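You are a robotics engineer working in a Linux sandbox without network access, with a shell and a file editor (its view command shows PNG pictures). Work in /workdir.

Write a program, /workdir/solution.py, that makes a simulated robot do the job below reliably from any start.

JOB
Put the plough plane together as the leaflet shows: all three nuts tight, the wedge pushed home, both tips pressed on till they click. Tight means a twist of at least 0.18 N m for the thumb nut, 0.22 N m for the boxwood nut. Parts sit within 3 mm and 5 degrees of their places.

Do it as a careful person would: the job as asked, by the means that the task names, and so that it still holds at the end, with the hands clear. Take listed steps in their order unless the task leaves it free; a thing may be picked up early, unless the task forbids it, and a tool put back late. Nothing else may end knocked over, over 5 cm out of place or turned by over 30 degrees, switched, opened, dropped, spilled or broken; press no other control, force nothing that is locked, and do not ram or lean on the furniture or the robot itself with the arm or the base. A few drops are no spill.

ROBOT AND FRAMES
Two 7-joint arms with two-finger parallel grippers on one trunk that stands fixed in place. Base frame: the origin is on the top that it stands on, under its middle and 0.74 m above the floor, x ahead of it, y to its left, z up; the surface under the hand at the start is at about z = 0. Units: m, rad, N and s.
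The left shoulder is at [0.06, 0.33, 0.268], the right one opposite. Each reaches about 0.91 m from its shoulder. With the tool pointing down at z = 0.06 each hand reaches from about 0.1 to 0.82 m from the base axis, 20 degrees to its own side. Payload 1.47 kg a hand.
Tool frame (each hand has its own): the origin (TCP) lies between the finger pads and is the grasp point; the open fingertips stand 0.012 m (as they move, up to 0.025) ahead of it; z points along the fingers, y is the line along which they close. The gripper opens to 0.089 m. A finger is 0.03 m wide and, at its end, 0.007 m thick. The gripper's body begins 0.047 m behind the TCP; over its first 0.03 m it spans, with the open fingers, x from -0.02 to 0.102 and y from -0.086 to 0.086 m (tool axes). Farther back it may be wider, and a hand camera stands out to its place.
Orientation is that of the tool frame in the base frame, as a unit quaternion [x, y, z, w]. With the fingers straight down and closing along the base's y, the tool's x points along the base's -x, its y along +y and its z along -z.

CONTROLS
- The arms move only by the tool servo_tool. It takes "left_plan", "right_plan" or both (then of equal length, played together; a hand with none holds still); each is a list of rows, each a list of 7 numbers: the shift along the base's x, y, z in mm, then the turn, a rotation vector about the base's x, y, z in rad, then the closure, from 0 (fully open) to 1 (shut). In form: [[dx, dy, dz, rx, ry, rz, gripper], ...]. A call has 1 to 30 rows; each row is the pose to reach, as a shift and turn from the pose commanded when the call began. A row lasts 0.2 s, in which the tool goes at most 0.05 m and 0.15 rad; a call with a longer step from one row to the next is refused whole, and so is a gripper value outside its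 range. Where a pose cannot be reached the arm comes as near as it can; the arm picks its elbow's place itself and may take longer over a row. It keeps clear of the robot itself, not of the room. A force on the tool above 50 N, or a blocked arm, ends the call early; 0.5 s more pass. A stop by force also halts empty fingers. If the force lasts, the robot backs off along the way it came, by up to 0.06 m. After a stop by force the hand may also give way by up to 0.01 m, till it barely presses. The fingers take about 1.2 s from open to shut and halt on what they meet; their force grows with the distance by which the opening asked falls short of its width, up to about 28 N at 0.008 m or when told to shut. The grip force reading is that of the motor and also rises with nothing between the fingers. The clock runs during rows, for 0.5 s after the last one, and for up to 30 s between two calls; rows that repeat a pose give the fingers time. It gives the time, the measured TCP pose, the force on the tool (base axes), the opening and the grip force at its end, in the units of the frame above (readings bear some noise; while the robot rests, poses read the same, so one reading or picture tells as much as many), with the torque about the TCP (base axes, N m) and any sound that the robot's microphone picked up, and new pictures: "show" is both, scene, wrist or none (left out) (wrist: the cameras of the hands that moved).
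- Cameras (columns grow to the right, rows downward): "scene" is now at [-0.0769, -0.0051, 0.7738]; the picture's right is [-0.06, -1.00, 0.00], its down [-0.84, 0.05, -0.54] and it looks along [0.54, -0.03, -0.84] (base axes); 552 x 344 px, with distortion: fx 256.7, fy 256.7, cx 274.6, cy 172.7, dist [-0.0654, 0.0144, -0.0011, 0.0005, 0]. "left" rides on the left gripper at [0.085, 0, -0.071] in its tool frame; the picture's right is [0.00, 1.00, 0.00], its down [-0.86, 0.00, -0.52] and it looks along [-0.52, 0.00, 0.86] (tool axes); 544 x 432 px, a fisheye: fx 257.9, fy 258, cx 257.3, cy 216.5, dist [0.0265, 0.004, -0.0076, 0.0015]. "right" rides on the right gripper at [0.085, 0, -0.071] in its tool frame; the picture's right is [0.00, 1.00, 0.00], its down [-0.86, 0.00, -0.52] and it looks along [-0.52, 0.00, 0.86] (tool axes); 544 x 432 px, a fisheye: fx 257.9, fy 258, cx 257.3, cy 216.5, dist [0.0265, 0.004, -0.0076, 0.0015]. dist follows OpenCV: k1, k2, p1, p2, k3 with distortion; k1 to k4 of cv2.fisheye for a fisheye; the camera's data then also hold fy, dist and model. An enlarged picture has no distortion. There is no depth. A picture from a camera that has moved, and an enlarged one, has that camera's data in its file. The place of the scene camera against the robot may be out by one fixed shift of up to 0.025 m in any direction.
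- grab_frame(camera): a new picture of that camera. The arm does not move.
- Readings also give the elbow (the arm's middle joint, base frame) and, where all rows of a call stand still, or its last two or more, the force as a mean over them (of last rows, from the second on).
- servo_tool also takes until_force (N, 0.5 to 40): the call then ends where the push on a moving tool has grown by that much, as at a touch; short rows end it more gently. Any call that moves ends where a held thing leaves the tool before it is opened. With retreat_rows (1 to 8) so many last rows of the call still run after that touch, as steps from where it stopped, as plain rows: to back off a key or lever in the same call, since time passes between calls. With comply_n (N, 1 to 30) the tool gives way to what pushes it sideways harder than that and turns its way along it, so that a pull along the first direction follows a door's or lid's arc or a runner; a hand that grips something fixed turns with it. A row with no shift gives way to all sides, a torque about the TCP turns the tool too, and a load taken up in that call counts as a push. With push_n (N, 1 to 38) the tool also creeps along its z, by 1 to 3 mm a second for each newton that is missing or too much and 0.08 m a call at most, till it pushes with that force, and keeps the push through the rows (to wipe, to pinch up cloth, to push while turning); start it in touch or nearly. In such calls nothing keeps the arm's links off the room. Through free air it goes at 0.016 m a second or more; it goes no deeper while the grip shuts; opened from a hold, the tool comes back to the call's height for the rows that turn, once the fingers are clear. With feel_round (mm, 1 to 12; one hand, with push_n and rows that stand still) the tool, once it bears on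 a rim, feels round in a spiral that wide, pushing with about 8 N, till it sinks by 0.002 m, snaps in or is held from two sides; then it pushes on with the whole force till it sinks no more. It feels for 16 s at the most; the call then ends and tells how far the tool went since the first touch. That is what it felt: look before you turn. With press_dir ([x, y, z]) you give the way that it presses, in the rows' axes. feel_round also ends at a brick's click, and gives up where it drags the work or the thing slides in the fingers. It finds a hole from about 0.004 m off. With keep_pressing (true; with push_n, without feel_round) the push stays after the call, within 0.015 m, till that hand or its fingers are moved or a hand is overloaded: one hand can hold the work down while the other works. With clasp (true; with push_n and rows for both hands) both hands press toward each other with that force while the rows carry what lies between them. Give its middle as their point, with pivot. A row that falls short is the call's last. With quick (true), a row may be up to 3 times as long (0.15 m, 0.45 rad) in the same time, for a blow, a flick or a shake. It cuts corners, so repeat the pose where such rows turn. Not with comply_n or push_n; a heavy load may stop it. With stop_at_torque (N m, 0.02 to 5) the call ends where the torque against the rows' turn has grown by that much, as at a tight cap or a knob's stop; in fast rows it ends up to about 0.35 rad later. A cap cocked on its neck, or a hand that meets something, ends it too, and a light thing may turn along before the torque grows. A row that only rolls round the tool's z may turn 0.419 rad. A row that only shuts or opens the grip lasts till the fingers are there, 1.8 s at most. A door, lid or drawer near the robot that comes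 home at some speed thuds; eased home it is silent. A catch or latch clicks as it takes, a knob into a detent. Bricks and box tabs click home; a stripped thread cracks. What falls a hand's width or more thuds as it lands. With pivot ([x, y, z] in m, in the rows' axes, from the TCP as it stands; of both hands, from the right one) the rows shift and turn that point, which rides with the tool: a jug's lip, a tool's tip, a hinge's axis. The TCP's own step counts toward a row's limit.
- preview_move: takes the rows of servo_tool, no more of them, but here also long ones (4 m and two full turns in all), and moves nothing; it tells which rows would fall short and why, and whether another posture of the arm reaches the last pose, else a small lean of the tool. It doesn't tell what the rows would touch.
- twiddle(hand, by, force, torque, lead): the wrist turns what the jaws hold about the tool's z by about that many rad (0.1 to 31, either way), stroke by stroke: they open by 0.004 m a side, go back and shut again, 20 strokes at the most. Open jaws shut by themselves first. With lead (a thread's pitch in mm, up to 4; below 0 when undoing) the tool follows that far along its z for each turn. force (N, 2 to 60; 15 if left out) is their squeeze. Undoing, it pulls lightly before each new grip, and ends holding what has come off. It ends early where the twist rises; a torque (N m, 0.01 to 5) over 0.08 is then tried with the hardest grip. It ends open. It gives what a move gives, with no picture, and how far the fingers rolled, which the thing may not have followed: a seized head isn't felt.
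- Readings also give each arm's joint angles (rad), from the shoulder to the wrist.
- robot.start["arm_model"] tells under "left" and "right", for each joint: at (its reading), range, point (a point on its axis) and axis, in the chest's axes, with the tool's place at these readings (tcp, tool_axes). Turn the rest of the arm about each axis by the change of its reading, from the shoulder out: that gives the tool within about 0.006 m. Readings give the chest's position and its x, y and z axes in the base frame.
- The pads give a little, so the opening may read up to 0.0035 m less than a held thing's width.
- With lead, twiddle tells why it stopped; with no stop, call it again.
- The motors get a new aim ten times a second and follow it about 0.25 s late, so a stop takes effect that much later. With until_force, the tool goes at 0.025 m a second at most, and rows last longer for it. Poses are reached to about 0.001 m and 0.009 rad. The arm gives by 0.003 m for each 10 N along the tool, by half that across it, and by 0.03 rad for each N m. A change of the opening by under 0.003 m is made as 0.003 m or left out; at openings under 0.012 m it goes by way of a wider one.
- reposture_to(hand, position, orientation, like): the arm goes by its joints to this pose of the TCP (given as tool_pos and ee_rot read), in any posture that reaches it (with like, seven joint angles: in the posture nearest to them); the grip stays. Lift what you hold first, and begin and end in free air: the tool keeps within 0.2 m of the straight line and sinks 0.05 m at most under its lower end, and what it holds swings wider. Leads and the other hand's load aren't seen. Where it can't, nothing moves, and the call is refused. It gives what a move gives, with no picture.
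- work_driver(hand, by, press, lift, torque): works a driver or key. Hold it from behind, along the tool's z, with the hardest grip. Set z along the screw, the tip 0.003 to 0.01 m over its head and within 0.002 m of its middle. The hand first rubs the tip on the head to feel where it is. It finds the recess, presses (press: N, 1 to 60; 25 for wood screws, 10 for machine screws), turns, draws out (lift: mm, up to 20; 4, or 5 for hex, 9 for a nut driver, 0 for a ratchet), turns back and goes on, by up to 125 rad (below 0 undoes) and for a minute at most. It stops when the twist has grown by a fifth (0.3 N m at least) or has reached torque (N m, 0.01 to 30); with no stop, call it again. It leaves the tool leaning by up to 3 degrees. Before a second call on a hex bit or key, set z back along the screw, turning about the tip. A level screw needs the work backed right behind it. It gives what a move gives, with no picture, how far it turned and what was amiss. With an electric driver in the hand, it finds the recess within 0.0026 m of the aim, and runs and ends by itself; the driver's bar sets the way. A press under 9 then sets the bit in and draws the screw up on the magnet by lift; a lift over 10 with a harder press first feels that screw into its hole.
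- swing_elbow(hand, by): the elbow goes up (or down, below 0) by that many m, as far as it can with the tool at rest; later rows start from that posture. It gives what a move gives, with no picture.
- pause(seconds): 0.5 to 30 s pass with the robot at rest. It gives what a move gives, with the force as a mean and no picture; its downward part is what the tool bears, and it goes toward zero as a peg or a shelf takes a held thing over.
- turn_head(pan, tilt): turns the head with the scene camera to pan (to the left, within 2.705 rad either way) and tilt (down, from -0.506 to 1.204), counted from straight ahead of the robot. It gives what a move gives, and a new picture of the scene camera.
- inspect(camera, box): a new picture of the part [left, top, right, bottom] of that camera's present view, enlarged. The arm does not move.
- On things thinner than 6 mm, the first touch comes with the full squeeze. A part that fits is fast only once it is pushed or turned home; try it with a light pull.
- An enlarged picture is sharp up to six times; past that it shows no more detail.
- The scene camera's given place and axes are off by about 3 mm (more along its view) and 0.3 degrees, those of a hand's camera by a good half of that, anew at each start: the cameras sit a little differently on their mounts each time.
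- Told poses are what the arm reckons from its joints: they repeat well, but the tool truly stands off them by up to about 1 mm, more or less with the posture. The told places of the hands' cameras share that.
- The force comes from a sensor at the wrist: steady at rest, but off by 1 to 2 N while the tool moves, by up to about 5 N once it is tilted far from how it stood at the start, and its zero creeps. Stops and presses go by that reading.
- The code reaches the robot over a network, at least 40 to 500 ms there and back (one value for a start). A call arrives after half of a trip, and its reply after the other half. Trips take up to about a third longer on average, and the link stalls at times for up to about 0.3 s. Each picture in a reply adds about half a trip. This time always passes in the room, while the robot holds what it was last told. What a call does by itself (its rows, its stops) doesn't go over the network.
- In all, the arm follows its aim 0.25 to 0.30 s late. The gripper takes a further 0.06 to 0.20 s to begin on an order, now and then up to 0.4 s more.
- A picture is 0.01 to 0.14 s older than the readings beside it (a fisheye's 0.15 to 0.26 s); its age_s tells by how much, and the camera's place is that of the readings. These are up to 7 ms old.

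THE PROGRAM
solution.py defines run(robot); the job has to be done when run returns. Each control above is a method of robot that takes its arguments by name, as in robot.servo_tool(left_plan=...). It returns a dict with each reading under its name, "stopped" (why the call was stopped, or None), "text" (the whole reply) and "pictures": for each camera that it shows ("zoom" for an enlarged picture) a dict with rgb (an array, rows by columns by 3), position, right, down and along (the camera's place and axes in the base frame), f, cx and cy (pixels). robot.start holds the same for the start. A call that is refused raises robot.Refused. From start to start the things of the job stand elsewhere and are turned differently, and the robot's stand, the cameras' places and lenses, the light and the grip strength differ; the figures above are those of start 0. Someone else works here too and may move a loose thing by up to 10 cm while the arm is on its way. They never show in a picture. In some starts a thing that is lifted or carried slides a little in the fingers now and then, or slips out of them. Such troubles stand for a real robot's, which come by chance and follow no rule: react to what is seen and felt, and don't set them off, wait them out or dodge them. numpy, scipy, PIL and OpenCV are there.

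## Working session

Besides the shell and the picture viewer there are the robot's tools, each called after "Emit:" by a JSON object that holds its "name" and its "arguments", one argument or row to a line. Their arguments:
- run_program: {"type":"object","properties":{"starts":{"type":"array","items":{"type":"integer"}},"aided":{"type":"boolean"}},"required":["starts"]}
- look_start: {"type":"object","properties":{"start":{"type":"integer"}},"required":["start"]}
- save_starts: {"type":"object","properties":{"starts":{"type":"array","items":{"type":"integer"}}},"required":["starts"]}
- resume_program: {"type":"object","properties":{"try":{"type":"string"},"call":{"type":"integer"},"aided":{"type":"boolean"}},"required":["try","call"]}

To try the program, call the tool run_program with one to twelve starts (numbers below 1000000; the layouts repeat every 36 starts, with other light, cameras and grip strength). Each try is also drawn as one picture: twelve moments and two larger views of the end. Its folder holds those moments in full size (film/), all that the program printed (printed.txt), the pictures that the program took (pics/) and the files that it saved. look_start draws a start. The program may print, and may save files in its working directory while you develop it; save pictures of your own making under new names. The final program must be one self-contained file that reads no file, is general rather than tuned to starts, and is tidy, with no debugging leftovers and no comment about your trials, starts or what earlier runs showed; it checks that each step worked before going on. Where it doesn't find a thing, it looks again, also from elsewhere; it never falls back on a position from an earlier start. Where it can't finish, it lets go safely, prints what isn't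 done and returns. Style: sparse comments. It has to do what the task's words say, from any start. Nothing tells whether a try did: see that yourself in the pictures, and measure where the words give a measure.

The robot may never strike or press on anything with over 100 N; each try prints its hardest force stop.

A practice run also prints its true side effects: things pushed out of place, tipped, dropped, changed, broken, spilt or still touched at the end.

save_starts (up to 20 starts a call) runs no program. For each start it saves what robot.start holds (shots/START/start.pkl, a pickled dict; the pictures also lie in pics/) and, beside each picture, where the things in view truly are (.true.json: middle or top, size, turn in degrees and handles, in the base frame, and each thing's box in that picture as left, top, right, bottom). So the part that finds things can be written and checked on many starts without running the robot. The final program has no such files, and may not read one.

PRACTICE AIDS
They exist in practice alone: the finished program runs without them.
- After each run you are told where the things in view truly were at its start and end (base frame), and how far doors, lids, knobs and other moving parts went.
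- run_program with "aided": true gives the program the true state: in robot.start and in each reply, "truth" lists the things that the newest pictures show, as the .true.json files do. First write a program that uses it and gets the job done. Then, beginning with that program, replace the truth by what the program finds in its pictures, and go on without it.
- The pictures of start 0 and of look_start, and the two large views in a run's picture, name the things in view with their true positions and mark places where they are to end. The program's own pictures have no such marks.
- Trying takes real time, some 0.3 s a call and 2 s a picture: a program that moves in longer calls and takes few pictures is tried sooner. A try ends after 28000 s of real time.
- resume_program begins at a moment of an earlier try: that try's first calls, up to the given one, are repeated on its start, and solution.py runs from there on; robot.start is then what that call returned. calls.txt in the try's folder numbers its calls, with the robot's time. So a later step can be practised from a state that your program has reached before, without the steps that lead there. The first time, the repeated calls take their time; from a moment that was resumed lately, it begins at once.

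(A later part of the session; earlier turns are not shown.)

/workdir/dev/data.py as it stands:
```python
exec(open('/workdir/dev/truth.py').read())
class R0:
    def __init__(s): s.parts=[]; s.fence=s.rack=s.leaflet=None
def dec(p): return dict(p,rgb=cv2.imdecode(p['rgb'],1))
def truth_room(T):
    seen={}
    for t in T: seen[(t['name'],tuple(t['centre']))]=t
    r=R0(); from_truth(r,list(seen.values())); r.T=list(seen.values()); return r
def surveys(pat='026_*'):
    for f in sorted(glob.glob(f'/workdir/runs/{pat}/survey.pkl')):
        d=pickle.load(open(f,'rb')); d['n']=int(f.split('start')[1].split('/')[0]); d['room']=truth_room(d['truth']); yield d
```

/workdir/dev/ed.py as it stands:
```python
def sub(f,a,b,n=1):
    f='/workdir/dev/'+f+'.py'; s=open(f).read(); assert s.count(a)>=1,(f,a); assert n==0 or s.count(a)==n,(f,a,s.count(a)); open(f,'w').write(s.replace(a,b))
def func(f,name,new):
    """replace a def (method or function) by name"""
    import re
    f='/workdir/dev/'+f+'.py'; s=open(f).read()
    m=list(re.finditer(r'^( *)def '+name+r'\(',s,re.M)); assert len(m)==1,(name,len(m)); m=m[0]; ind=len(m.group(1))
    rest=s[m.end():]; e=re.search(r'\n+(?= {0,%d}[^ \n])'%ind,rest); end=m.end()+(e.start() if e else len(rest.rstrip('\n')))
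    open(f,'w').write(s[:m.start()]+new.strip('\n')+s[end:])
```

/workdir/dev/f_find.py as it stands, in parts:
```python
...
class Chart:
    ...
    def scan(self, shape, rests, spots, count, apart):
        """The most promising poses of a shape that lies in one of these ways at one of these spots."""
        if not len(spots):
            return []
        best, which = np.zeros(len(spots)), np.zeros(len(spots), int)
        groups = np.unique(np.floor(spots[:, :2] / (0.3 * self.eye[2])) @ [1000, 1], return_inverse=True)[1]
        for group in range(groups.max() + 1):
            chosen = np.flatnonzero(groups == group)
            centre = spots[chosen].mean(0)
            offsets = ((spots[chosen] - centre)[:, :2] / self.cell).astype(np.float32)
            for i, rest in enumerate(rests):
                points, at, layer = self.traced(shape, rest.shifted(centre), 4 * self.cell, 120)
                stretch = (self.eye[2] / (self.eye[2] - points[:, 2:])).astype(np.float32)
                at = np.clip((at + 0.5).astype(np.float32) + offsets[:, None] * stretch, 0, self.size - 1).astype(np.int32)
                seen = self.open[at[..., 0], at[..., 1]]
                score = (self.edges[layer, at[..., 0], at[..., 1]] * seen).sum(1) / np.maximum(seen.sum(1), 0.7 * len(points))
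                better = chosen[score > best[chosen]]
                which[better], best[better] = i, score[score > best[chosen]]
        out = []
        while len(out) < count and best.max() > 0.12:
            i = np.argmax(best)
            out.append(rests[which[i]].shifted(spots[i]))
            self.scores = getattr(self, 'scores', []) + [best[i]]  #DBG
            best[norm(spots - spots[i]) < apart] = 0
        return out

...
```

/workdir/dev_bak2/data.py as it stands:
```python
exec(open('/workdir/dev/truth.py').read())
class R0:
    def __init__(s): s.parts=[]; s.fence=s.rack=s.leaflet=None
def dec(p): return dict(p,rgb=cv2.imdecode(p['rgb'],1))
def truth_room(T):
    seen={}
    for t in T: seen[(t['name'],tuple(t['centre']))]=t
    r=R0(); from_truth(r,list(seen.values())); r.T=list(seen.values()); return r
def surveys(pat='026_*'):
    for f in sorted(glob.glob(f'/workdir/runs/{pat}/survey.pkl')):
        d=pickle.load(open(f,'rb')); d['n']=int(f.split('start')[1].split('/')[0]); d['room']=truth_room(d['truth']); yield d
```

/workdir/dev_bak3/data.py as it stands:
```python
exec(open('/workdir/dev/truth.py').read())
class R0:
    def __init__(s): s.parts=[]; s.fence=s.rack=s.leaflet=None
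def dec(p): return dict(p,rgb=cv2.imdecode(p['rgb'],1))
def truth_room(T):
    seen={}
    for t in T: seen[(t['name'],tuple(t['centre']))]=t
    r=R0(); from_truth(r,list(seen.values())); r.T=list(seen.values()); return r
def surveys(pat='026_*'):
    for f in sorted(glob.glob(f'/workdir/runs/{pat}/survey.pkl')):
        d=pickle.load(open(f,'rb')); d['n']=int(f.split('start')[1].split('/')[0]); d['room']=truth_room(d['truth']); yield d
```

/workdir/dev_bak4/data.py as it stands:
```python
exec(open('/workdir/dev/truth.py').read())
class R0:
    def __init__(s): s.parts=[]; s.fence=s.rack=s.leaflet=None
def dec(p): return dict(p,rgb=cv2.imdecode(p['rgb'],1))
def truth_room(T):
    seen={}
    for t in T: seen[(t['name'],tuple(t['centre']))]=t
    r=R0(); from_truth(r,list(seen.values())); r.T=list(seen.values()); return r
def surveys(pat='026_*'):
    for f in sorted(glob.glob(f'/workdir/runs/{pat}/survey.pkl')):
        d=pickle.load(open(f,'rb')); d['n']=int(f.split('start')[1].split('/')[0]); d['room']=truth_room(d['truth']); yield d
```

```bash
cd /workdir && cat dev/e_parts.py dev/g_plan.py
```

```text
# ---------------------------------------------------------------- the parts, measured in mm

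WALL = 0.456
LEAFLET_LEAN = np.radians(30)
ARM_X = 0.060
ARM_TOP = 0.113
COLLAR_SEAT = 0.038
STOCK_SEAT = COLLAR_SEAT + 0.012
STOCK_TOP = STOCK_SEAT + 0.030
TIP_SEAT = 0.105
FENCE_BOXES = [([-.123, -.037, -.02], [.123, .077, .018]), ([-.1, .014, 0], [.1, .059, .030]),
               ([-.076, -.016, 0], [-.044, .016, .038]), ([.044, -.016, 0], [.076, .016, .038])]
RACK_BOXES = [([-.03, -.03, -.02], [.14, .03, .007]), ([.105, -.026, -.02], [.115, .026, .017])]
LEDGES = (0.008, 0.0193, 0.029, STOCK_TOP)
PEGS = [Pose([x, 0, 0.017]) for x in (0, 0.055)]
POST = [(7.95, 38), (7.95, 79.5), (7.6, 80), (7.6, 100), (7.95, 101.1), (5.95, 105.1), (4.45, 105.1), (4.45, 113), (0, 113)]


def fence_shape():
    s = Shape().box(-122.4, 122.4, -36.1, 76.4, 0, 19.3).box(-100, 100, 13.8, 58.2, 19.3, 27.7)
    s.box(-100, 100, 40.3, 58.2, 27.7, 32.3, foot=False)
    for x in (-60, 60):
        s.box(x - 15.8, x + 15.8, -15.6, 15.8, 19.3, 38).lathe(POST, x, faint=(2, 3), n=20)
    return s.done()


def rack_shape():
    s = Shape().box(-30, 140, -30, 30, 0, 8).box(105, 115, -26, 26, 8, 17)
    for x in (0, 55):
        s.lathe([(7.25, 8), (7.25, 23), (0, 23)], x, n=20)
    return s.done()


def leaflet_shape():
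    s, top = Shape(), 265
    corners = [(-210, 0, 0), (210, 0, 0), (210, top * np.tan(LEAFLET_LEAN), top), (-210, top * np.tan(LEAFLET_LEAN), top)]
    s.face(*corners)
    return s.mark(corners, [0, -np.cos(LEAFLET_LEAN), np.sin(LEAFLET_LEAN)]).done()


def stock_shape():
    s = Shape().box(-7.5, 7.5, -22, 22, 0, 27)
    s.prism([(-100, 22), (-100, -11), (-89, -22), (-7.5, -22), (-7.5, 22)], 0, 30)
    s.prism([(7.5, 22), (7.5, -22), (89, -22), (100, -11), (100, 22)], 0, 30)
    s.box(-98, -18, 22, 36, 13.5, 16.5).box(2, 98, 22, 36, 13.5, 16.5)
    s.bore(-60, 2, 30, 8.4).bore(60, 2, 30, 8.4).lathe([(3, 27), (3, 39.2), (2.2, 40), (0, 40)], 0, -2, n=16)
    s.mark([(18, -22, 9), (40, -22, 9), (40, -22, 21), (18, -22, 21)], [0, -1, 0])
    return s.prism([(40, -22), (49.5, -32), (51.5, -30), (44, -22)], 10, 20).done()


def wedge_shape():
    head = [(36.8 + 10.3 * np.cos(a), 10.3 * np.sin(a)) for a in np.radians(np.arange(-150, 151, 30))]
    return Shape().prism([(-47, -4.68), (20.6, -9.1), (20.6, -6.2), *head, (20.6, 6.2), (20.6, 9.1), (-47, 4.68)], 0, 11).done()


def hand_shape(width):
    s, half, tip = Shape(), width / 2 / MM, finger_reach(width) / MM
    for side in (1, -1):
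        for x, y0, y1, z0, z1 in ((15.3, -0.3, 7.3, tip - 38, tip + .3), (9.5, 7, 14, tip - 38, tip - 13), (17, 3, 32, -60, tip - 37)):
            s.box(-x, x, *sorted([side * (half + y0), side * (half + y1)]), z0, z1)
    return s.box(-31, 31, -50, 50, -100, -47).done()


def fingertip_shape(width):
    """The lines along which the hand's own camera sees the fingertips end."""
    s, half, tip = Shape().box(0, 1, 0, 1, -90, -89), width / 2 / MM, finger_reach(width) / MM
    s.edges = []
    for side in (1, -1):
        for ends in (((-12, 0, -.3), (12, 0, -.3)), ((-15, 0, 3), (-15, 0, 28)), ((15, 2.5, .3), (15, 6, .3)), ((15, 7.1, 1.5), (15, 7.1, 10))):
            s.edge(*[(x + 0.7, side * (half + y), tip - z - 2.2) for x, y, z in ends], [1, 0, -1], [1, 0, -1])
    return s.done()


def ring(profile, faint=()):
    return Shape().lathe(profile + profile[:1] * (profile[0][0] > 0), faint=faint).done()


class Kind:
    """A kind of part: its shape, its bulk as boxes or a drum, and its grips.

    A grip is the point between the pads, the way the camera then faces (None: any), the width and the
    height of the fingertips, all in the part's own frame. Rough grips do for moving it aside. Pinches do
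    when it has fallen over: a point, the line along which the fingers close, and the width.
    """

    def __init__(self, name, colour, shape, grips, pinches, boxes=(), rough=(), reversible=False):
        self.name, self.shape, self.colour, self.reversible = name, shape, colour, reversible
        self.pinches = [(vec(*point) * MM, axis, width * MM) for point, axis, width in pinches]
        self.grips, self.rough = ([(vec(x, y, 0) * MM, yaw, width * MM, low * MM) for x, y, yaw, width, low in rows]
                                  for rows in (grips, rough))
        self.boxes = [(vec(*box[::2]) * MM, vec(*box[1::2]) * MM) for box in boxes]
        self.round = not boxes
        midpoints = [] if self.round else [shape.edges[:, :2].mean(1)]
        self.corners = corners = np.unique(np.vstack([shape.faces.reshape(-1, 3), *midpoints]), axis=0)
        self.height = corners[:, 2].max()
        self.middle = (corners.min(0) + corners.max(0)) / 2
        self.radius = norm((corners - self.middle)[:, :2]).max()

    def distance(self, pose, points):
        if self.round:
            local = pose.inv()(points) - self.middle
            d = np.stack([norm(local[..., :2]) - self.radius, np.abs(local[..., 2]) - self.height / 2], -1)
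            return norm(np.maximum(d, 0)) + np.minimum(d.max(-1), 0)
        return np.min([box_distance(points, pose, low, high) for low, high in self.boxes], 0)

    def balls(self):
        if self.round:
            return np.array([[*self.middle, self.radius]])
        out = []
        for low, high in self.boxes:
            size = np.sort(high - low)[1]
            spots = [np.linspace(a + min(size, b - a) / 2, b - min(size, b - a) / 2, int(np.ceil((b - a) / size - 1e-6)))
                     for a, b in zip(low, high)]
            out += [[*p, size / 2] for p in grid(*spots)]
        return np.array(out)

    @cached_property
    def toppled(self):
        """For each of DIRECTIONS that points down at first, the one that does when the part has toppled to rest."""
        volumes = np.linalg.det(self.shape.faces)
        levers, downs = self.corners - volumes @ self.shape.faces.sum(1) / 4 / volumes.sum(), DIRECTIONS
        for step in np.geomspace(0.03, 0.002, 600):
            lowest = levers[np.argmax(downs @ levers.T, 1)]
            downs = unit(downs + step * unit(np.cross(downs, np.cross(downs, lowest))))
        downs = np.c_[norm(downs[:, :2]), np.zeros(len(downs)), downs[:, 2]] if self.round else downs
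        return np.where(self.reversible & (downs[:, 2:] > 0.99), -UP, downs)

    def upset(self, downs):
        """How far from upright the part will lie, on average, if it is let go with these directions down."""
        weights = np.exp((downs @ DIRECTIONS.T - 1) / 0.015)
        return weights @ np.arccos(np.clip(-self.toppled[:, 2], -1, 1)) / weights.sum(-1)

    def spins(self, pose):
        """Whether a turn about the vertical shows on the part in this pose."""
        return not self.round or pose.tilt > 0.1

    def laid(self, m):
        """The part with these axes, on the table at the origin."""
        return Pose(-(m @ self.middle) * [1, 1, 0] - UP * (self.corners @ m[2]).min(), m)

    @cached_property
    def falls(self):
        """The poses other than upright in which the part can come to rest."""
        downs, out = self.toppled[self.toppled[:, 2] > -0.9], []
        while len(downs):
            group = max(downs @ downs.T > 0.995, key=sum)
            if group.sum() > 0.015 * len(DIRECTIONS):
                out.append(self.laid(Rotation.align_vectors([-UP], [downs[group].mean(0)])[0].as_matrix()))
            downs = downs[~group]
        return out


def diameters(height, width):
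    return [((0, 0, height), level(a), width) for a in ROUND[:12]]


DIRECTIONS = np.array([np.sqrt(1 - z * z) * level(2.4 * i) + z * UP for i, z in enumerate(np.linspace(-0.999, 0.999, 1000))])
X, Y, Z = np.eye(3)
QUARTER = np.pi / 2
COLLAR = Kind("spacer collar", "red", ring([(8.3, 0), (18.6, 0), (18.6, 11.3), (18.0, 12), (8.3, 12)]),
              [(0, 0, None, 37.2, 4.5)], diameters(6, 37.2), reversible=True)
STOCK = Kind("stock", "red", stock_shape(), [(0, 0, 0, 44, 19), (0, 0, np.pi, 44, 19)],
             [((0, 0, 3), Y, 44), ((0, 0, 26), Y, 44), ((0, 14, 15), Z, 30), ((0, -14, 15), Z, 30)],
             [(-100, 100, -22, 22, 0, 30), (-98, 98, 22, 36, 13, 17), (38, 52, -32, -22, 10, 20), (-3, 3, -5, 1, 30, 40)],
             [(0, -2, None, 6, 31.5)])
STOP = Kind("depth stop", "brass", Shape().box(-6.8, 6.8, -17.7, 26, 0, 5.7).box(-21.7, 21.7, 26, 30.6, 0, 18).bore(0, 0, 5.7, 3.75).done(),
            [(0, 28.3, -QUARTER, 43.4, 5.5), (0, 28.3, 0, 4.6, 8), (0, 28.3, np.pi, 4.6, 8), (0, 28.3, QUARTER, 43.4, 5.5)],
            [((0, 28.3, z), X, 43.4) for z in (4, 13)] + [((x, 28.3, 12), Y, 4.6) for x in (-14, 0, 14)]
            + [((0, y, 2.85), axis, width) for y in (-10, 8) for axis, width in ((X, 13.6), (Z, 5.7))],
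            [(-7, 7, -18, 26, 0, 6), (-22, 22, 26, 31, 0, 18)],
            [(0, 28.3, side + turn, width, 12.5) for side in (0, np.pi) for turn, width in ((0, 4.6), (QUARTER, 43.4))]
            + [(0, y, side, 13.6, 1.5) for y in (6, -8) for side in (QUARTER, -QUARTER)])
THUMB = Kind("thumb nut", "brass", ring([(3.3, 0), (7, 0), (7, 5), (12.95, 5), (12.95, 15), (3.3, 15)]),
             [(0, 0, None, 25.8, 6)], diameters(10, 25.8))
WASHER = Kind("brass washer", "brass", ring([(8.5, 0), (17.85, 0), (17.85, 4), (8.5, 4)]),
              [(0, 0, None, 35.6, -3)], diameters(2, 35.6), reversible=True)
NUT = Kind("boxwood nut", "yellow", ring([(8.26, 0), (19.6, 0), (19.6, 2.5), (18.8, 4), (19.8, 10), (18.5, 14), (12, 16), (8.26, 16)], (4, 6)),
           [(0, 0, None, 39.4, 3)], diameters(8, 39.4))
WEDGE = Kind("wedge", "dark", wedge_shape(), [(28, 0, np.pi, 20.6, 1.5), (28, 0, 0, 20.6, 1.5)], [((10, 0, 5.5), Z, 11)],
             [(-47, -10, -7, 7, 0, 11), (-10, 47, -10, 10, 0, 11)],
             [(x, 0, side + skew, width + 36 * abs(skew), 1.5) for skew in (0, .45, -.45) for x, width in ((0, 16), (-30, 12)) for side in (0, np.pi)],
             reversible=True)
TIP = Kind("arm tip", "white", ring([(0, 8), (4.75, 8), (4.75, 0), (7, 0), (7.85, .85), (7.85, 11.05), (6.1, 15.15), (0, 18)], (1, 4, 5)),
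           [(0, 0, None, 15.4, 3)], diameters(6, 15.4))
FENCE, RACK, LEAFLET = fence_shape(), rack_shape(), leaflet_shape()
POST_SHAPE = Shape().lathe(POST, faint=(2, 3)).done()
STUD = Shape().lathe([(3, 0), (3, 6.5), (2.2, 7.3), (0, 7.3)], n=16).done()
MAST = Shape().lathe([(53, 0), (53, 46), (0, 46)], n=12).box(-125, 75, -26, 26, 81, 104).done()


class Part:
    def __init__(self, kind, pose):
        self.kind, self.pose = kind, pose
        self.held = self.fitted = False

    def distance(self, points):
        return self.kind.distance(self.pose, points)

    @property
    def fallen(self):
        return bool(self.pose.m[2, 2] < 0.8)

    @property
    def middle(self):
        return self.pose(self.kind.middle)

    @property
    def corners(self):
        return self.pose(self.kind.corners)


# ---------------------------------------------------------------- choosing grips

SLACK, WIDE = 0.008, 0.026
STANCES = [(lean, 0) for lean in (0, .15, .3, .5, .7, .9, 1.1, -.25, -.5)] + [(0, edge) for edge in (.006, -.006, .011, -.011)]
LEANS = (0, .3, .6, .9, 1.1, 1.25, -.3, -.5)
TILTS = [pointing(0, lean) for lean in LEANS] + [rot(side * X) @ pointing(0) for side in (.5, -.5, .75, -.75, .95, -.95)]


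class Grasp:
    """A hand, its pose in the frame of the part that it takes, and the part's width there.

    For a part that has fallen over, `lie` is the pose in which it is to be let go.
    """

    def __init__(self, hand, tool, width, stance=None, lie=None):
        self.hand, self.tool, self.width, self.stance, self.lie = hand, tool, width, stance, lie


def from_above(grip, floor, yaw, lean, edge):
    point, _, width, low = grip
    m = pointing(yaw, lean)
    edge -= 0.015 * np.clip(lean / 0.8, -1, 1)
    height = max(low, floor + np.clip(low, 0.0003, 0.0015) + (0.015 - abs(edge)) * abs(np.sin(lean)))
    return Pose(point + UP * height - m @ [edge, 0, finger_reach(width)], m)


def way_out(m):
    """The direction in which a hand with these axes leaves a part: upward and back, between the pads."""
    return unit(UP - m[..., 2] - m[..., 1] * m[..., 2, 1:2])


def backed(pose, by=0.045):
    return pose.shifted(way_out(pose.m) * by)


def rate(rig, h, poses, width, skip=None):
    """How awkward each pose is for this hand; infinite where it cannot go."""
    cost = np.full(len(poses), np.inf)
    p, m = stacked(poses)
    spare = np.minimum(*(rig.hand_clearance(h, p + way_out(m) * d, m, width, skip) for d in (0, 0.015)))
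    for swivel in (0.0, 0.45, -0.45, 0.9):
        todo = np.flatnonzero((spare > 0) & (cost > 0.6 * abs(swivel) + 0.5))
        if len(todo):
            q, sound = rig.arms[h].postures([poses[i] for i in todo], swivel)
            todo, q = todo[sound], q[sound]
        if len(todo):
            room = rig.clearance(h, q, width, other=False)
            price = (0.12 * q[:, 6] ** 2 + 0.6 * abs(swivel) + 20 * np.maximum(0, 0.04 - room)
                     + 2 * np.maximum(0, 0.9 - q[:, 3]) + np.where(room < 0.014, np.inf, 0))
            cost[todo] = np.minimum(cost[todo], price)
    return cost + 300 * np.maximum(0, 0.005 - spare)


def blind(room, part, poses):
    """Whether something hides the part from the camera of a hand that is about to come down to each pose."""
    eyes = np.array([backed(x)(CAMERA.p) for x in poses])
    lines = part.middle + np.linspace(0.1, 0.7, 13)[:, None, None] * (eyes - part.middle)
    return room.near_things(lines, part).min(0) < 0.002


def reach_costs(rig, h, part, tools, width, skip=None):
    poses = [part.pose * tool for tool in tools]
    walled = rig.room.fence.inv()(rig.arms[h].shoulder)[1] > 0.15
    return rate(rig, h, poses, width + SLACK, skip) + 1.2 * blind(rig.room, part, poses) + 0.4 * walled


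def grasps(rig, part, grips, stances):
    """The workable grasps on an upright part, each with its cost."""
    rim = part.pose.p + np.array([0.021 * level(a) for a in ROUND])
    out, floor = [], -rig.room.near_things(rim, part).min() if part.kind is WASHER else 0.0
    for h in HANDS:
        for rank, grip in enumerate(grips):
            options = [Grasp(h, from_above(grip, floor, yaw, *stance), grip[2], (rank, *stance))
                       for yaw in (ROUND if grip[1] is None else [grip[1]]) for stance in stances]
            costs = reach_costs(rig, h, part, [g.tool for g in options], grip[2], part)
            out += [(cost + np.abs(g.stance) @ [0.15, 1.5, 75], g) for cost, g in zip(costs, options) if cost < np.inf]
    return sorted(out, key=lambda pair: pair[0])


def righting(kind, tool, width):
    """The pose in which a part in this hold is best let go so that it topples upright, or toward that, and its cost."""
    balls = hand_balls(width + WIDE)
    lies = [kind.laid(m @ tool.m.T) for m in TILTS]
    drops = np.maximum(0, 0.002 - vec(*(((lie * tool)(balls[:, :3])[:, 2] - balls[:, 3]).min() for lie in lies)))
    costs = 40 * drops + [2 * kind.upset(-lie.m[2]) + 50 * lie(kind.middle)[2] + 0.2 * Pose(m=m).tilt for lie, m in zip(lies, TILTS)]
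    best = np.argmin(costs)
    return lies[best].shifted(UP * drops[best]), costs[best]


def pinches(rig, part):
    """The workable grasps on a part that has fallen over, each with its cost."""
    out, down = [], -part.pose.m[2]
    for point, axis, width in part.kind.pinches:
        slant, options = abs(axis @ down), []
        if slant > (0.14 if part.kind.round else 0.93):
            continue
        balls, z = hand_balls(width + SLACK), unit(down - axis * (axis @ down))
        for y, lean, (edge, depth, _) in product((axis, -axis), LEANS, grid([0, -.006, .006, -.011, .011], [.003, .007], [0])):
            m = np.c_[np.cross(y, z), y, z] @ rot(lean * Y)
            tool = Pose(point - m @ [edge, 0, finger_reach(width) - depth], m)
            if ((part.pose * tool)(balls[:, :3])[:, 2] - balls[:, 3]).min() > 0.0003:
                lie, cost = righting(part.kind, tool, width)
                options.append((cost + 0.6 * abs(lean) + slant + 30 * abs(edge) - 50 * depth, tool, lie))
        options = sorted(options, key=lambda option: option[0])[:40]
        for h in HANDS if options else ():
            costs = reach_costs(rig, h, part, [tool for _, tool, _ in options], width)
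            out += [(cost + price, Grasp(h, tool, width, lie=lie)) for cost, (price, tool, lie) in zip(costs, options) if cost < np.inf]
    return sorted(out, key=lambda pair: pair[0])
```

```bash
cd /workdir && python3 - <<'E'
exec(open('/workdir/dev/ed.py').read())
sub('f_find',"np.maximum(seen.sum(1), 0.7 * len(points))","np.maximum(seen.sum(1), 0.7 * len(points) + 1)")
E
cat dev/reg.py; cat /tmp/t13.py; cat dev/c_rig.py | sed -n 1,120p
```

```text
"""replay the saved surveys: python3 dev/reg.py [-l all kinds mislaid] [-v] [-0|-1 half] [starts]"""
PIECES=('a_geom','b_arm','d_shape','e_parts','c_rig','f_find','g_plan','h_job')
exec(open('/workdir/dev/lib.py').read()); exec(open('/workdir/dev/data.py').read())
class Rb: pass
only=[int(x) for x in sys.argv[1:] if x[0]!='-']
if '-v' in sys.argv: note=print
IM=[]
for i,d in enumerate(surveys()):
    if only and d['n'] not in only or '-%d'%(1-i%2) in sys.argv: continue
    r=d['room']; tag,cam,st,pics=d['sets'][-1]; rb=Rb(); rb.start={**d['start'],**st}; job=Eyes(rb); t=time.time()
    V=[View(dec(p)) for p in pics]
    po,s=fit(V,FENCE,r.fence,0.03,0.02,rise=0.01)
    for v in V: v.pose=v.pose.shifted(r.fence.p-po.p)
    R=job.room; R.fence=r.fence; job.park=lambda h:None; it=iter(V*3); job.rig.zoom=lambda *a:next(it)
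    if '-l' in sys.argv: R.lost=[Part(k,Pose([9,9,9])) for k in NEEDED]
    job.survey()
    row=[f"leaf {norm(R.leaflet.p-r.leaflet.p)/MM if R.leaflet else -1:.0f} rack {norm(R.rack.p-r.rack.p)/MM if R.rack else -1:.0f}"]
    for p in R.parts:
        q=min((q for q in r.parts if q.kind is p.kind),key=lambda q:norm(q.middle-p.middle),default=None)
        if q is None: continue
        e=norm(q.middle-p.middle)/MM; a=0 if p.kind.round else np.degrees(wrap(p.pose.yaw-q.pose.yaw)); bad=e>8 or abs(a)>10 or p.fallen
        if bad or p.pose.tilt>.02 or getattr(p,'support',1)<.68: row.append(f"{p.kind.name.split()[-1]} {getattr(p,'support',0):.2f} e{e:.0f}"+(f" a{a:.0f}" if abs(a)>2 else '')+(f" t{np.degrees(np.arccos(p.pose.m[2,2])):.0f}" if p.pose.tilt>.02 or p.fallen else '')+' !!!'*bool(bad))
    print(d['n'],len(V),'; '.join(row),'MISSING',[k.name for k in job.missing()],f'{time.time()-t:.0f}s',flush=True)
import sys; sys.argv=['x']
exec(open('/tmp/lie.py').read().split("ALL=")[0])
IM=[]
f=f'runs/039_start30/v164.pkl'
v=loadv(f); R=room_of(v); R.lost=[Part(STOP,Pose([9,9,9]))]; R.parts=[p for p in R.parts if p.kind is not STOP]
c=vec(.587,-.081,.015); print('pixel',v.pixel(c))
chart=Chart([v],vec(.59,-.086,0),.25,.0012,R.shapes(RACK))
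for rests in lies(STOP,.0012,True):
    chart.scores=[]
    C=candidates(chart,R,STOP,6,rests)
    print(rests[0].m[2],np.array(chart.scores),[(round(m,2),int(norm(p(STOP.middle)-c)/MM)) for m,k,p,ch in C])
    b=best_of(fit([v],STOP.shape,r.shifted(c*[1,1,0]),.008,.1,whole=.6) for r in rests); print('   direct',b[1],(b[0](STOP.middle)-c)/MM)
    u=np.int32(v.project(c)*4); IM.append(draw(v,[(STOP.shape,b[0])],4)[u[1]-150:u[1]+150,u[0]-150:u[0]+150])
IM.append(np.repeat(chart.tint['brass'][...,None],3,2).astype(np.uint8)*255)
mont(IM,'/tmp/m.jpg',3,400)


class Room:
    """What stands on and round the table."""

    def __init__(self):
        self.fence = self.rack = self.leaflet = None
        self.parts, self.lost = [], []

    def shapes(self, *skip):
        fixed = [(FENCE, self.fence), (RACK, self.rack), (LEAFLET, self.leaflet), (MAST, Pose())]
        return [(shape, pose) for shape, pose in fixed if pose is not None and shape not in skip] + [
            (part.kind.shape, part.pose) for part in self.parts if part not in skip]

    def mislaid(self, kind):
        """Whether a part of this kind has gone astray, and so may have fallen over."""
        return any(part.kind is kind for part in self.lost)

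    def forget(self, part):
        self.parts.remove(part)
        self.lost.append(part)

    def far_things(self, points):
        """Distance to the head's mast, the walls and the leaflet."""
        mast = [drum_distance(points, np.zeros(3), .053, .05), drum_distance(points, np.zeros(3), .046, .09),
                box_distance(points, Pose(), [-.13, -.027, .08], [.076, .027, .105])]
        d = [np.min(mast, 0) + 0.006, rod_distance(points, [0, 0, .1], [-.17, 0, .75], .025), points[..., 0] + 0.28]
        if self.fence is not None:
            d.append(WALL - self.fence.inv()(points)[..., 1])
        if self.leaflet is not None:
            x, y, z = np.moveaxis(self.leaflet.inv()(points), -1, 0)
            slope = -y * np.cos(LEAFLET_LEAN) + z * np.sin(LEAFLET_LEAN)
            face = np.stack([np.abs(x) - .22, slope - .004, z - .267], -1)
            d.append(norm(np.maximum(face, 0)) + np.minimum(face.max(-1), 0))
        return np.min(d, 0)

    def near_things(self, points, skip=None, table=True):
        """Distance to the table, the jig, the rack and the parts."""
        d = [points[..., 2] + (0 if table else 1)]
        if self.fence is not None:
            d += [box_distance(points, self.fence, low, high) for low, high in FENCE_BOXES]
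            d += [drum_distance(points, self.fence([x, 0, 0]), .008, ARM_TOP) for x in (-ARM_X, ARM_X)]
        if self.rack is not None:
            d += [box_distance(points, self.rack, low, high) for low, high in RACK_BOXES]
            d += [drum_distance(points, self.rack(peg.p * [1, 1, 0]), .0073, .023) for peg in PEGS]
        d += [part.distance(points) for part in self.parts if part is not skip and not part.held]
        return np.min(d, 0)


SWERVES = grid([0, -0.015, 0.015], [0, -0.015, 0.015], [0, -0.13, 0.13])


class Rig:
    """The robot, with moves that are checked against the room before they are made."""

    def __init__(self, robot):
        self.robot = robot
        self.state = dict(robot.start)
        chest = np.array(self.state["chest position"])
        self.arms = {h: Arm(self.state["arm_model"][h], chest, side) for h, side in zip(HANDS, (1, -1))}
        self.room = Room()
        self.aim = {h: self.reading(h) for h in HANDS}
        self.closure = {h: 0.0 for h in HANDS}
        self.load = {h: np.zeros((0, 4)) for h in HANDS}
        self.lens = {name: View(picture) for name, picture in self.state["pictures"].items()}
        self.lens_error = {name: np.zeros(3) for name in self.lens}
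        self.least_width = {h: -1.0 for h in HANDS}
        self.clicked, self.refused = False, []
        self.resting = {h: (arm.centres[:4], arm.radii[:4]) for h, arm in self.arms.items()}

    def call(self, name, **arguments):
        try:
            reply = getattr(self.robot, name)(**arguments)
        except self.robot.Refused as refusal:
            raise Failed(f"{name} was refused: {refusal}")
        if "left_tool_pos" in reply:
            self.state = dict(reply)
        self.clicked |= "heard: snap" in reply["text"]
        debug_call(self, name, arguments, reply)  #DBG
        return reply

    def reading(self, h):
        return Pose(self.state[h + "_tool_pos"], Rotation.from_quat(self.state[h + "_ee_rot"]).as_matrix())

    def pose(self, h):
        """Where the tool was last sent, which is steadier than its reading."""
        return self.aim[h]

    def joints(self, h):
        return np.array(self.state[h + "_joint angles"])

    def width(self, h):
        return self.state[h + "_grip_width"]

    def force(self, h):
        return np.array(self.state[h + "_force"])

    def twist(self, h):
        return self.state[h + "_ft_torque"][2]

    def row(self, h, pose, width=None):
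        if width is not None:
            self.closure[h] = float(np.clip(1 - width / OPEN, 0, 1))
        here = self.pose(h)
        return [*map(float, (pose.p - here.p) / MM), *map(float, rotvec(pose.m @ here.m.T)), self.closure[h]]

    def servo(self, h, rows, **options):
        here = self.pose(h)
        reply = self.call("servo_tool", **{h + "_plan": rows}, **options)
        way, reading = [here] + [here.turned(row[3:6]).shifted(np.array(row[:3]) * MM) for row in rows], self.reading(h)
        self.aim[h] = reading if reply["stopped"] else way[-1]
        if "on the row" in str(reply["stopped"]):
            self.aim[h] = min((x for a, b in zip(way, way[1:]) for x in steps(a, b, 0.0002)), key=lambda x: norm(x.p - reading.p))
        off, angle = self.aim[h].gap(reading)
        if off > 0.015 or angle > 0.05:
            self.aim[h] = reading
        self.check_hold(h)
        return reply

    def check_hold(self, h):
```

```bash
cd /workdir && cat dev/c_rig.py | sed -n 120,350p; cat dev/dbg.py
```

```text
    def check_hold(self, h):
        if self.width(h) < self.least_width[h]:
            raise Failed("the part slipped out of the fingers")

    def follow(self, h, poses, **options):
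        while poses:
            here = self.pose(h)
            count = next((i for i, x in enumerate(poses[:30]) if here.gap(x)[1] > 2.8), 30)
            lead = steps(here, poses[0], 0.048, 0.145)
            batch, poses = (lead + poses[1:count])[:30], (lead + poses[1:count])[30:] + poses[count:]
            reply = self.servo(h, [self.row(h, x) for x in batch], **options)
            if reply["stopped"]:
                break
        return reply

    def move(self, h, goal, step=0.04, rest=0, **options):
        return self.follow(h, steps(self.pose(h), goal, step) + [goal] * rest, **options)

    def shift(self, h, by, **options):
        return self.move(h, self.pose(h).shifted(by), **options)

    def grip(self, h, width):
        return self.servo(h, [self.row(h, self.pose(h), width)])

    def view(self, h, picture):
        """A hand camera's picture; its place also tells the tool's place better than the plain reading does."""
        view, tool = View(picture), self.reading(h)
        tool = self.aim[h] = tool.shifted(view.pose.p - tool(CAMERA.p))
        view.pose = view.pose.shifted(tool.m @ self.lens_error[h])
        view.blockers = [(hand_shape(self.width(h)), tool)]
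        return view

    def zoom(self, camera, point, size):
        """An enlarged picture that takes in `size` round a point."""
        lens = self.lens[camera]
        lens.pose = self.pose(camera) * CAMERA if camera in HANDS else lens.told.shifted(self.lens_error[camera])
        frame = vec(*lens.rgb.shape[1::-1])
        half = np.minimum(size / 2 / lens.pixel(point), frame / 2)
        middle = np.clip(lens.project(point), half, frame - half)
        picture = self.call("inspect", camera=camera, box=[int(x) for x in (*(middle - half), *(middle + half))])["pictures"]["zoom"]
        debug_picture(self, camera, picture)  #DBG
        if camera in HANDS:
            return self.view(camera, picture)
        view = View(picture)
        view.pose = view.pose.shifted(self.lens_error[camera])
        return view

    def turn_head(self, pan, tilt):
        self.lens["scene"] = View(self.call("turn_head", pan=pan, tilt=tilt)["pictures"]["scene"])

    def balls(self, hands=HANDS):
        """The arms and the sockets behind their feet, as far as they may hide something."""
        sockets = [[*self.arms[h].shoulder[:2] - [0.08, 0], 0.05, 0.07] for h in HANDS]
        return np.vstack([sockets, *(np.c_[self.body(h)] for h in hands)])

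    def hand_points(self, h, p, m, width=None, laden=True):
        balls = hand_balls(self.width(h) if width is None else width)
        balls = np.vstack([balls, self.load[h]]) if laden else balls
        return np.einsum("nab,kb->nka", m, balls[:, :3]) + p[:, None], balls[:, 3]

    def body(self, h):
        here = self.pose(h)
        points, radii = self.hand_points(h, *stacked([here]))
        return np.vstack([self.arms[h].balls(self.joints(h))[0], points[0]]), np.r_[self.arms[h].radii, radii]

    def clearance(self, h, q, width=None, other=True):
        """Least room to spare for each posture, leaving out the small things that the fingers work among.

        The other arm counts as it stands or, without `other`, as it will when it is parked.
        """
        arm = self.arms[h]
        links = arm.balls(q)
        hand, radii = self.hand_points(h, *arm.forward(q), width)
        points, radii = np.concatenate([links[:, 4:], hand], 1), np.r_[arm.radii[4:], radii]
        room = [(self.room.far_things(points) - radii).min(1),
                (self.room.near_things(links[:, 7:]) - arm.radii[7:]).min(1)]
        outer = 12
        own = norm(points[:, outer:, None] - links[:, None, :7]) - radii[outer:, None] - arm.radii[:7]
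        room.append(own.min((1, 2)))
        centres, sizes = self.body(opposite(h)) if other else self.resting[opposite(h)]
        big = sizes > 0.007
        room.append((norm(points[:, :, None] - centres[big]) - radii[:, None] - sizes[big]).min((1, 2)) - 0.01)
        return np.min(room, 0)

    def way_clearance(self, h, p, m):
        points, radii = self.hand_points(h, p, m)
        return (self.room.near_things(points) - radii).min(1)

    def hand_clearance(self, h, p, m, width, skip=None):
        """Room to spare between the bare hand and what stands on the table, which itself may be grazed."""
        points, radii = self.hand_points(h, p, m, width, False)
        spare = (self.room.near_things(points, skip, False) - radii).min(1)
        return np.where((points[..., 2] - radii).min(1) > -0.0015, spare, -1.0)

    def trace(self, h, q, poses):
        """The postures that the servo would pass through, or None if it would fall short."""
        arm, out = self.arms[h], []
        for x in poses:
            new, miss = arm.solve(q, x.p, x.m[None], steps=5)
            if miss[0] > 1e-3 or not arm.within(new)[0] or np.abs(new - q).max() > 0.6:
                return None
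            q = new
            out.append(new[0])
        return np.array(out)

    def safe(self, h, q, margin=0.012):
        if q is None:
            return False
        now = self.clearance(h, self.joints(h))[0]
        return self.clearance(h, q).min() >= min(margin, now - 0.006)

    def climb(self, h, pose, q):
        """For each of some heights, the steps that get hand and load there; they swerve where the arm is cramped."""
        arm, path, out = self.arms[h], [], {}
        points, radii = self.hand_points(h, *stacked([pose]))
        bottom = (points[0, :, 2] - radii).min()
        for height in (.05, .14, .22, .3):
            while bottom < height - 0.005:
                for swerves in (SWERVES[:1], SWERVES):
                    options = [pose.shifted([x, y, 0.02]).turned(UP * turn) for x, y, turn in swerves]
                    postures, miss = arm.solve(np.tile(q, (len(options), 1)), *stacked(options), steps=5)
                    cost = (6 * np.maximum(0, 0.028 - self.clearance(h, postures)) + 0.3 * np.maximum(0, 0.75 - postures[:, 3])
                            + 20 * miss + norm(swerves * [1, 1, 0.1]))
                    if cost[0] < 0.012:
                        break
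                    for share in (0.5, 1):
                        cost[1:] += self.way_clearance(h, *stacked([pose.toward(x, share) for x in options]))[1:] < 0.002
                pose, q, bottom = options[np.argmin(cost)], postures[np.argmin(cost)], bottom + 0.02
                path.append(pose)
            out[height] = list(path) or [pose]
        return out

    def plan(self, h, goal, then=()):
        """Legs that lead clear of everything to the goal, in a posture that also allows the poses in `then`."""
        arm, here, q0 = self.arms[h], self.pose(h), self.joints(h)
        sequel = [x for a, b in zip([goal, *then], then) for x in steps(a, b, 0.03, 0.3)]
        if here.gap(goal)[0] < 0.09 and here.gap(goal)[1] < 0.5 and norm((goal.p - here.p)[:2]) < 0.015:
            path = steps(here, goal)
            if self.safe(h, self.trace(h, q0, path + sequel)):
                return [("servo", path)]
        starts = {}
        for height, rise in self.climb(h, here, q0).items():
            first = self.trace(h, q0, rise)
            if self.safe(h, first):
                starts[height] = rise[-1], hastened(here, rise), first[-1]
        ends = {height: (rise[-1], hastened(rise[-1], rise[-2::-1] + [goal]))
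                for height, rise in self.climb(h, goal, arm.postures([goal])[0][0]).items()}
        pairs = sorted(((a, b) for a in starts for b in ends), key=lambda pair: sum(pair) + 0.1 * abs(pair[0] - pair[1]))
        for by_joints in (False, True):
            for a, b in pairs:
                (start, rise, q), (end, fall) = starts[a], ends[b]
                for swivel in (0.0, 0.45, -0.45, 0.9) if by_joints else (0.0,):
                    q1, sound = arm.postures([end], swivel)
                    if not sound[0] or by_joints and any(norm(q1[0] - x) < 0.01 for x in self.refused):
                        continue
                    sweep = np.linspace(q, q1[0], 60)
                    p, m = arm.forward(sweep)
                    t = np.linspace(0, 1, len(p))[:, None]
                    line = start.p + t * (end.p - start.p)
                    if by_joints:
                        if (self.way_clearance(h, p, m).min() > 0.04 and norm(p - line).max() < 0.19 and self.safe(h, sweep, 0.015)
                                and self.safe(h, self.trace(h, q1, fall + sequel))):
                            return [("servo", rise), ("joints", end, q1[0]), ("servo", fall)]
                        continue
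                    for track in (line, p + (1 - t) * (start.p - p[0])):
                        track[:, 2] = np.maximum(track[:, 2], line[:, 2])
                        if self.way_clearance(h, track, m).min() < 0.012:
                            continue
                        path = rise + thinned([Pose(*x) for x in zip(track, m)]) + fall
                        trace = self.trace(h, q0, path + sequel)
                        if self.safe(h, trace) and abs(trace[len(path) - 1, 2]) < 0.9:
                            return [("servo", path)]
        return None

    def reposture(self, h, goal, joints):
        """Go to a pose by the joints; tells whether that went smoothly."""
        try:
            reply = self.call("reposture_to", hand=h, position=goal.p.tolist(), like=joints.tolist(),
                              orientation=Rotation.from_matrix(goal.m).as_quat().tolist())
        except Failed:
            self.refused.append(joints)
            return False
        self.aim[h] = self.reading(h)
        self.check_hold(h)
        return not reply["stopped"]

    def travel(self, h, goal, then=(), legs=None):
        for attempt in range(4):
            legs = legs if legs and not attempt else self.plan(h, goal, then)
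            if legs is None:
                raise Awkward(f"the {h} arm has no clear way")
            for kind, *leg in legs:
                if kind == "joints":
                    if not self.reposture(h, *leg):
                        break
                elif (len(legs) == 1 or self.pose(h).gap(leg[0][-1])[0] > 0.003) and self.follow(h, leg[0])["stopped"]:
                    break
            off, angle = self.reading(h).gap(goal)
            if off < 0.004 and angle < 0.03:
                self.refused = []
                return
        raise Failed(f"the {h} hand did not arrive")


def opposite(h):
    return HANDS[h == "left"]


def steps(a, b, step=0.045, turn=0.135):
    off, angle = a.gap(b)
    n = int(np.ceil(max(off / step, angle / turn, 1e-6)))
    return [a.toward(b, i / n) for i in range(1, n + 1)]


def hastened(start, poses):
    """The same path, with short steps in one straight line joined in pairs."""
    out = [start]
    for x, after in zip(poses, poses[1:]):
        if max(out[-1].toward(after, 0.5).gap(x)) > 1e-5 or out[-1].gap(after)[0] > 0.045 or out[-1].gap(after)[1] > 0.14:
            out.append(x)
    return out[1:] + poses[-1:]


def thinned(poses):
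    """The same path in even steps that each fit one row."""
    cost = np.cumsum([0] + [max(np.array(a.gap(b)) / (0.044, 0.132)) + 1e-9 for a, b in zip(poses, poses[1:])])
    marks = np.interp(np.linspace(0, cost[-1], int(cost[-1]) + 2)[1:], cost, np.arange(len(poses)))
    return [poses[min(int(t), len(poses) - 2)].toward(poses[min(int(t), len(poses) - 2) + 1], t - min(int(t), len(poses) - 2))
            for t in marks]

import pickle as _pk, time as _tm, os as _os, json as _js
from PIL import Image as _Im
np.set_printoptions(precision=2, suppress=True, linewidth=200, floatmode='fixed')
_LOG=open('log.txt','w')
_SEEN=[]; _N=[0]; _T0=_tm.time()
def log(*a):
    print(*[round(x,2) if isinstance(x,float) else x for x in a],file=_LOG); _LOG.flush()
_SKIP=('left_','right_','chest','head pan','time_s','left joints allow','right joints allow')
def debug_call(rig,name,args,reply):
    _N[0]+=1; rig.truth=reply.get('truth') or getattr(rig,'truth',[])
    if _N[0]==1: _SEEN.extend((t['name'],vec(*t['centre'])) for t in rig.robot.start.get('truth') or [])
    for t in reply.get('truth') or []:
        c=vec(*t['centre'])
        if not any(n==t['name'] and norm(c-p)<.004 for n,p in _SEEN):
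            _SEEN.append((t['name'],c))
            if c[2]<.03 or t['tilt']>10: log('    TRUTH new',t['name'],c/MM,'yaw',t['yaw'],'tilt',t['tilt'])
    if name=='inspect': return
    h=args.get('hand') or args.get('camera') or ('left' if 'left_plan' in args else 'right')
    a={k:(len(v) if k.endswith('plan') else np.round(v,3).tolist() if isinstance(v,list) else v) for k,v in args.items() if k not in('hand','orientation','position')}
    extra=[l for l in reply['text'].split('\n') if not l.startswith(_SKIP)]
    s=''
    if h in HANDS and h+'_tool_pos' in reply:
        s=f"p{reply[h+'_tool_pos']} F{reply[h+'_force']} T{reply[h+'_ft_torque']} w{reply[h+'_grip_width']} g{reply[h+'_finger_force']}"
    log(f"  #{_N[0]} t{reply.get('time_s')} r{_tm.time()-_T0:.0f} {name[:5]} {' '.join(f'{k}={v}' for k,v in a.items())} {s}".replace(', ',','),*extra)
def keep(name,obj):
    _pk.dump(obj,open(name+'.pkl','wb'))
def show(name,rgb):
    _Im.fromarray(rgb).save(name+'.png')
def debug_picture(rig,camera,picture):
    d=dict(picture); d['camera']=camera; d['truth']=getattr(rig,'truth',[])
    if camera in HANDS:
        x=rig.reading(camera); d['tool']=(x.p,x.m,rig.width(camera)); d['lens_error']=rig.lens_error[camera]
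    r=rig.room; d['parts']=[(p.kind.name,p.pose.p,p.pose.m,p.held,p.fitted) for p in r.parts]
    d['room']=[None if x is None else (x.p,x.m) for x in (r.fence,r.rack,r.leaflet)]
    d['rgb']=cv2.imencode('.png',d['rgb'])[1]
    keep(f'v{_N[0]:03d}',d)
def overlay(v,name,items):
    im=v.rgb.copy()
    for sh,po,*rest in items:
        o=Outline(v,sh,po,0.001,*rest)
        if len(o.uv)==0: continue
        for p,s in zip(o.uv,o.support()): cv2.circle(im,tuple(np.int32(p*16)),14,(0,255,0) if s else (255,0,0),-1,cv2.LINE_AA,4)
    _Im.fromarray(im).save(f'o{_N[0]:03d}_{name}.jpg',quality=90)
def note(*a): pass
def where():
    import traceback,sys
    return [f'{f.name}:{f.lineno}' for f in traceback.extract_tb(sys.exc_info()[2])][1:]
def truth_note(rig,kind,pose):
    T=[t for t in getattr(rig,'truth',[]) if kind.name in t['name']]
    if not T: return ''
    t=min(T,key=lambda t:norm(vec(*t['centre'])-pose(kind.middle)))
    return f"[{kind.name[:5]} truth-seen {pose.m.T@(vec(*t['centre'])-pose(kind.middle))/MM if not kind.round else (vec(*t['centre'])-pose(kind.middle))/MM} tilt {t['tilt']}]"
_K={k.name:k for k in (COLLAR,STOCK,STOP,THUMB,WASHER,NUT,WEDGE,TIP)}
_RES=[None]
if RESUME: Job.find_fence=lambda s:None; _search=Job.search; Job.search=lambda s,*a,**k:_search(s,*a,**k) if a or k else None
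def checkpoint(job,i):
    rig,room=job.rig,job.room; P=lambda x:None if x is None else (x.p,x.m); Q=lambda x:None if x is None else Pose(*x)
    if RESUME and _RES[0] is None:
        d=_pk.load(open(RESUME,'rb')); _RES[0]=d['i']; _N[0]=d['n']
        room.parts=[]
        for n,p,m,f in d['parts']: room.parts.append(Part(_K[n],Pose(p,m))); room.parts[-1].fitted=f
        room.fence,room.rack,room.leaflet=[Q(x) for x in d['room']]
        for s,(k,pl) in zip(job.seats,d['seats']): s.part=None if k is None else room.parts[k]; s.place=Q(pl)
        job.parked,job.calibrated,rig.lens_error,rig.closure,job.hand,rig.resting=d['misc']
        rig.lens={}
        for n,(shape,p,m,f,c,model,dist) in d['lens'].items():
            rig.lens[n]=View(dict(rgb=np.zeros(shape,np.uint8),position=p,right=m[:,0],down=m[:,1],along=m[:,2],f=f[0],fy=f[1],cx=c[0],cy=c[1],model=model,dist=dist))
    if _RES[0] is not None and i<_RES[0]: return True
    if ONLY and i not in ONLY: return True
    if STOP_AT is not None and i>STOP_AT: return True
    keep(f'ck{i}',dict(i=i,n=_N[0],parts=[(p.kind.name,p.pose.p,p.pose.m,p.fitted) for p in room.parts],room=[P(x) for x in (room.fence,room.rack,room.leaflet)],
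        seats=[(None if s.part is None else room.parts.index(s.part),P(s.place)) for s in job.seats],lens={n:(v.rgb.shape,v.told.p,v.told.m,v.f,v.centre,v.model,v.dist) for n,v in rig.lens.items()},misc=(job.parked,job.calibrated,rig.lens_error,rig.closure,job.hand,rig.resting)))
    log('checkpoint',i,'after call',_N[0])
    if STOP_AT is not None and i>=STOP_AT: return True
    return False
def dump(job,name,**more):
    rig,r=job.rig,job.room
    keep(f'{name}{_N[0]}',dict(state={k:v for k,v in rig.state.items() if k!='pictures'},parts=[(p.kind.name,p.pose.p,p.pose.m,p.held,p.fitted) for p in r.parts],
        room=[None if x is None else (x.p,x.m) for x in (r.fence,r.rack,r.leaflet)],load=rig.load,**more))
```

```bash
cd /workdir && (python3 dev/reg.py -0 > /tmp/r0.txt 2>&1 & python3 dev/reg.py -1 > /tmp/r1.txt 2>&1; wait); cat /tmp/r0.txt /tmp/r1.txt | sort -n
```

```text
37 6 leaf 10 rack 1; stop 0.73 e1 t20 MISSING ['boxwood nut'] 41s
38 6 leaf 1 rack 0; nut 0.66 e2; tip 0.67 e0 MISSING [] 39s
44 6 leaf 3 rack 1; stop 0.72 e5 t24 MISSING [] 29s
45 6 leaf 9 rack 1 MISSING [] 28s
46 6 leaf 2 rack 1; stop 0.57 e3 a3 t25 MISSING ['boxwood nut'] 26s
49 6 leaf 2 rack 1 MISSING [] 31s
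53 6 leaf 9 rack 2; collar 0.66 e1; stop 0.70 e4 t4 MISSING [] 24s
57 6 leaf 5 rack 0 MISSING ['arm tip'] 31s
60 6 leaf 8 rack 1 MISSING [] 27s
65 6 leaf 10 rack 0; collar 0.66 e0; stop 0.82 e14 !!! MISSING [] 36s
71 6 leaf 4 rack 1; stop 0.69 e5 a2 t27; nut 0.53 e1 MISSING [] 36s
72 6 leaf 7 rack 2; tip 0.56 e1 MISSING [] 25s
```

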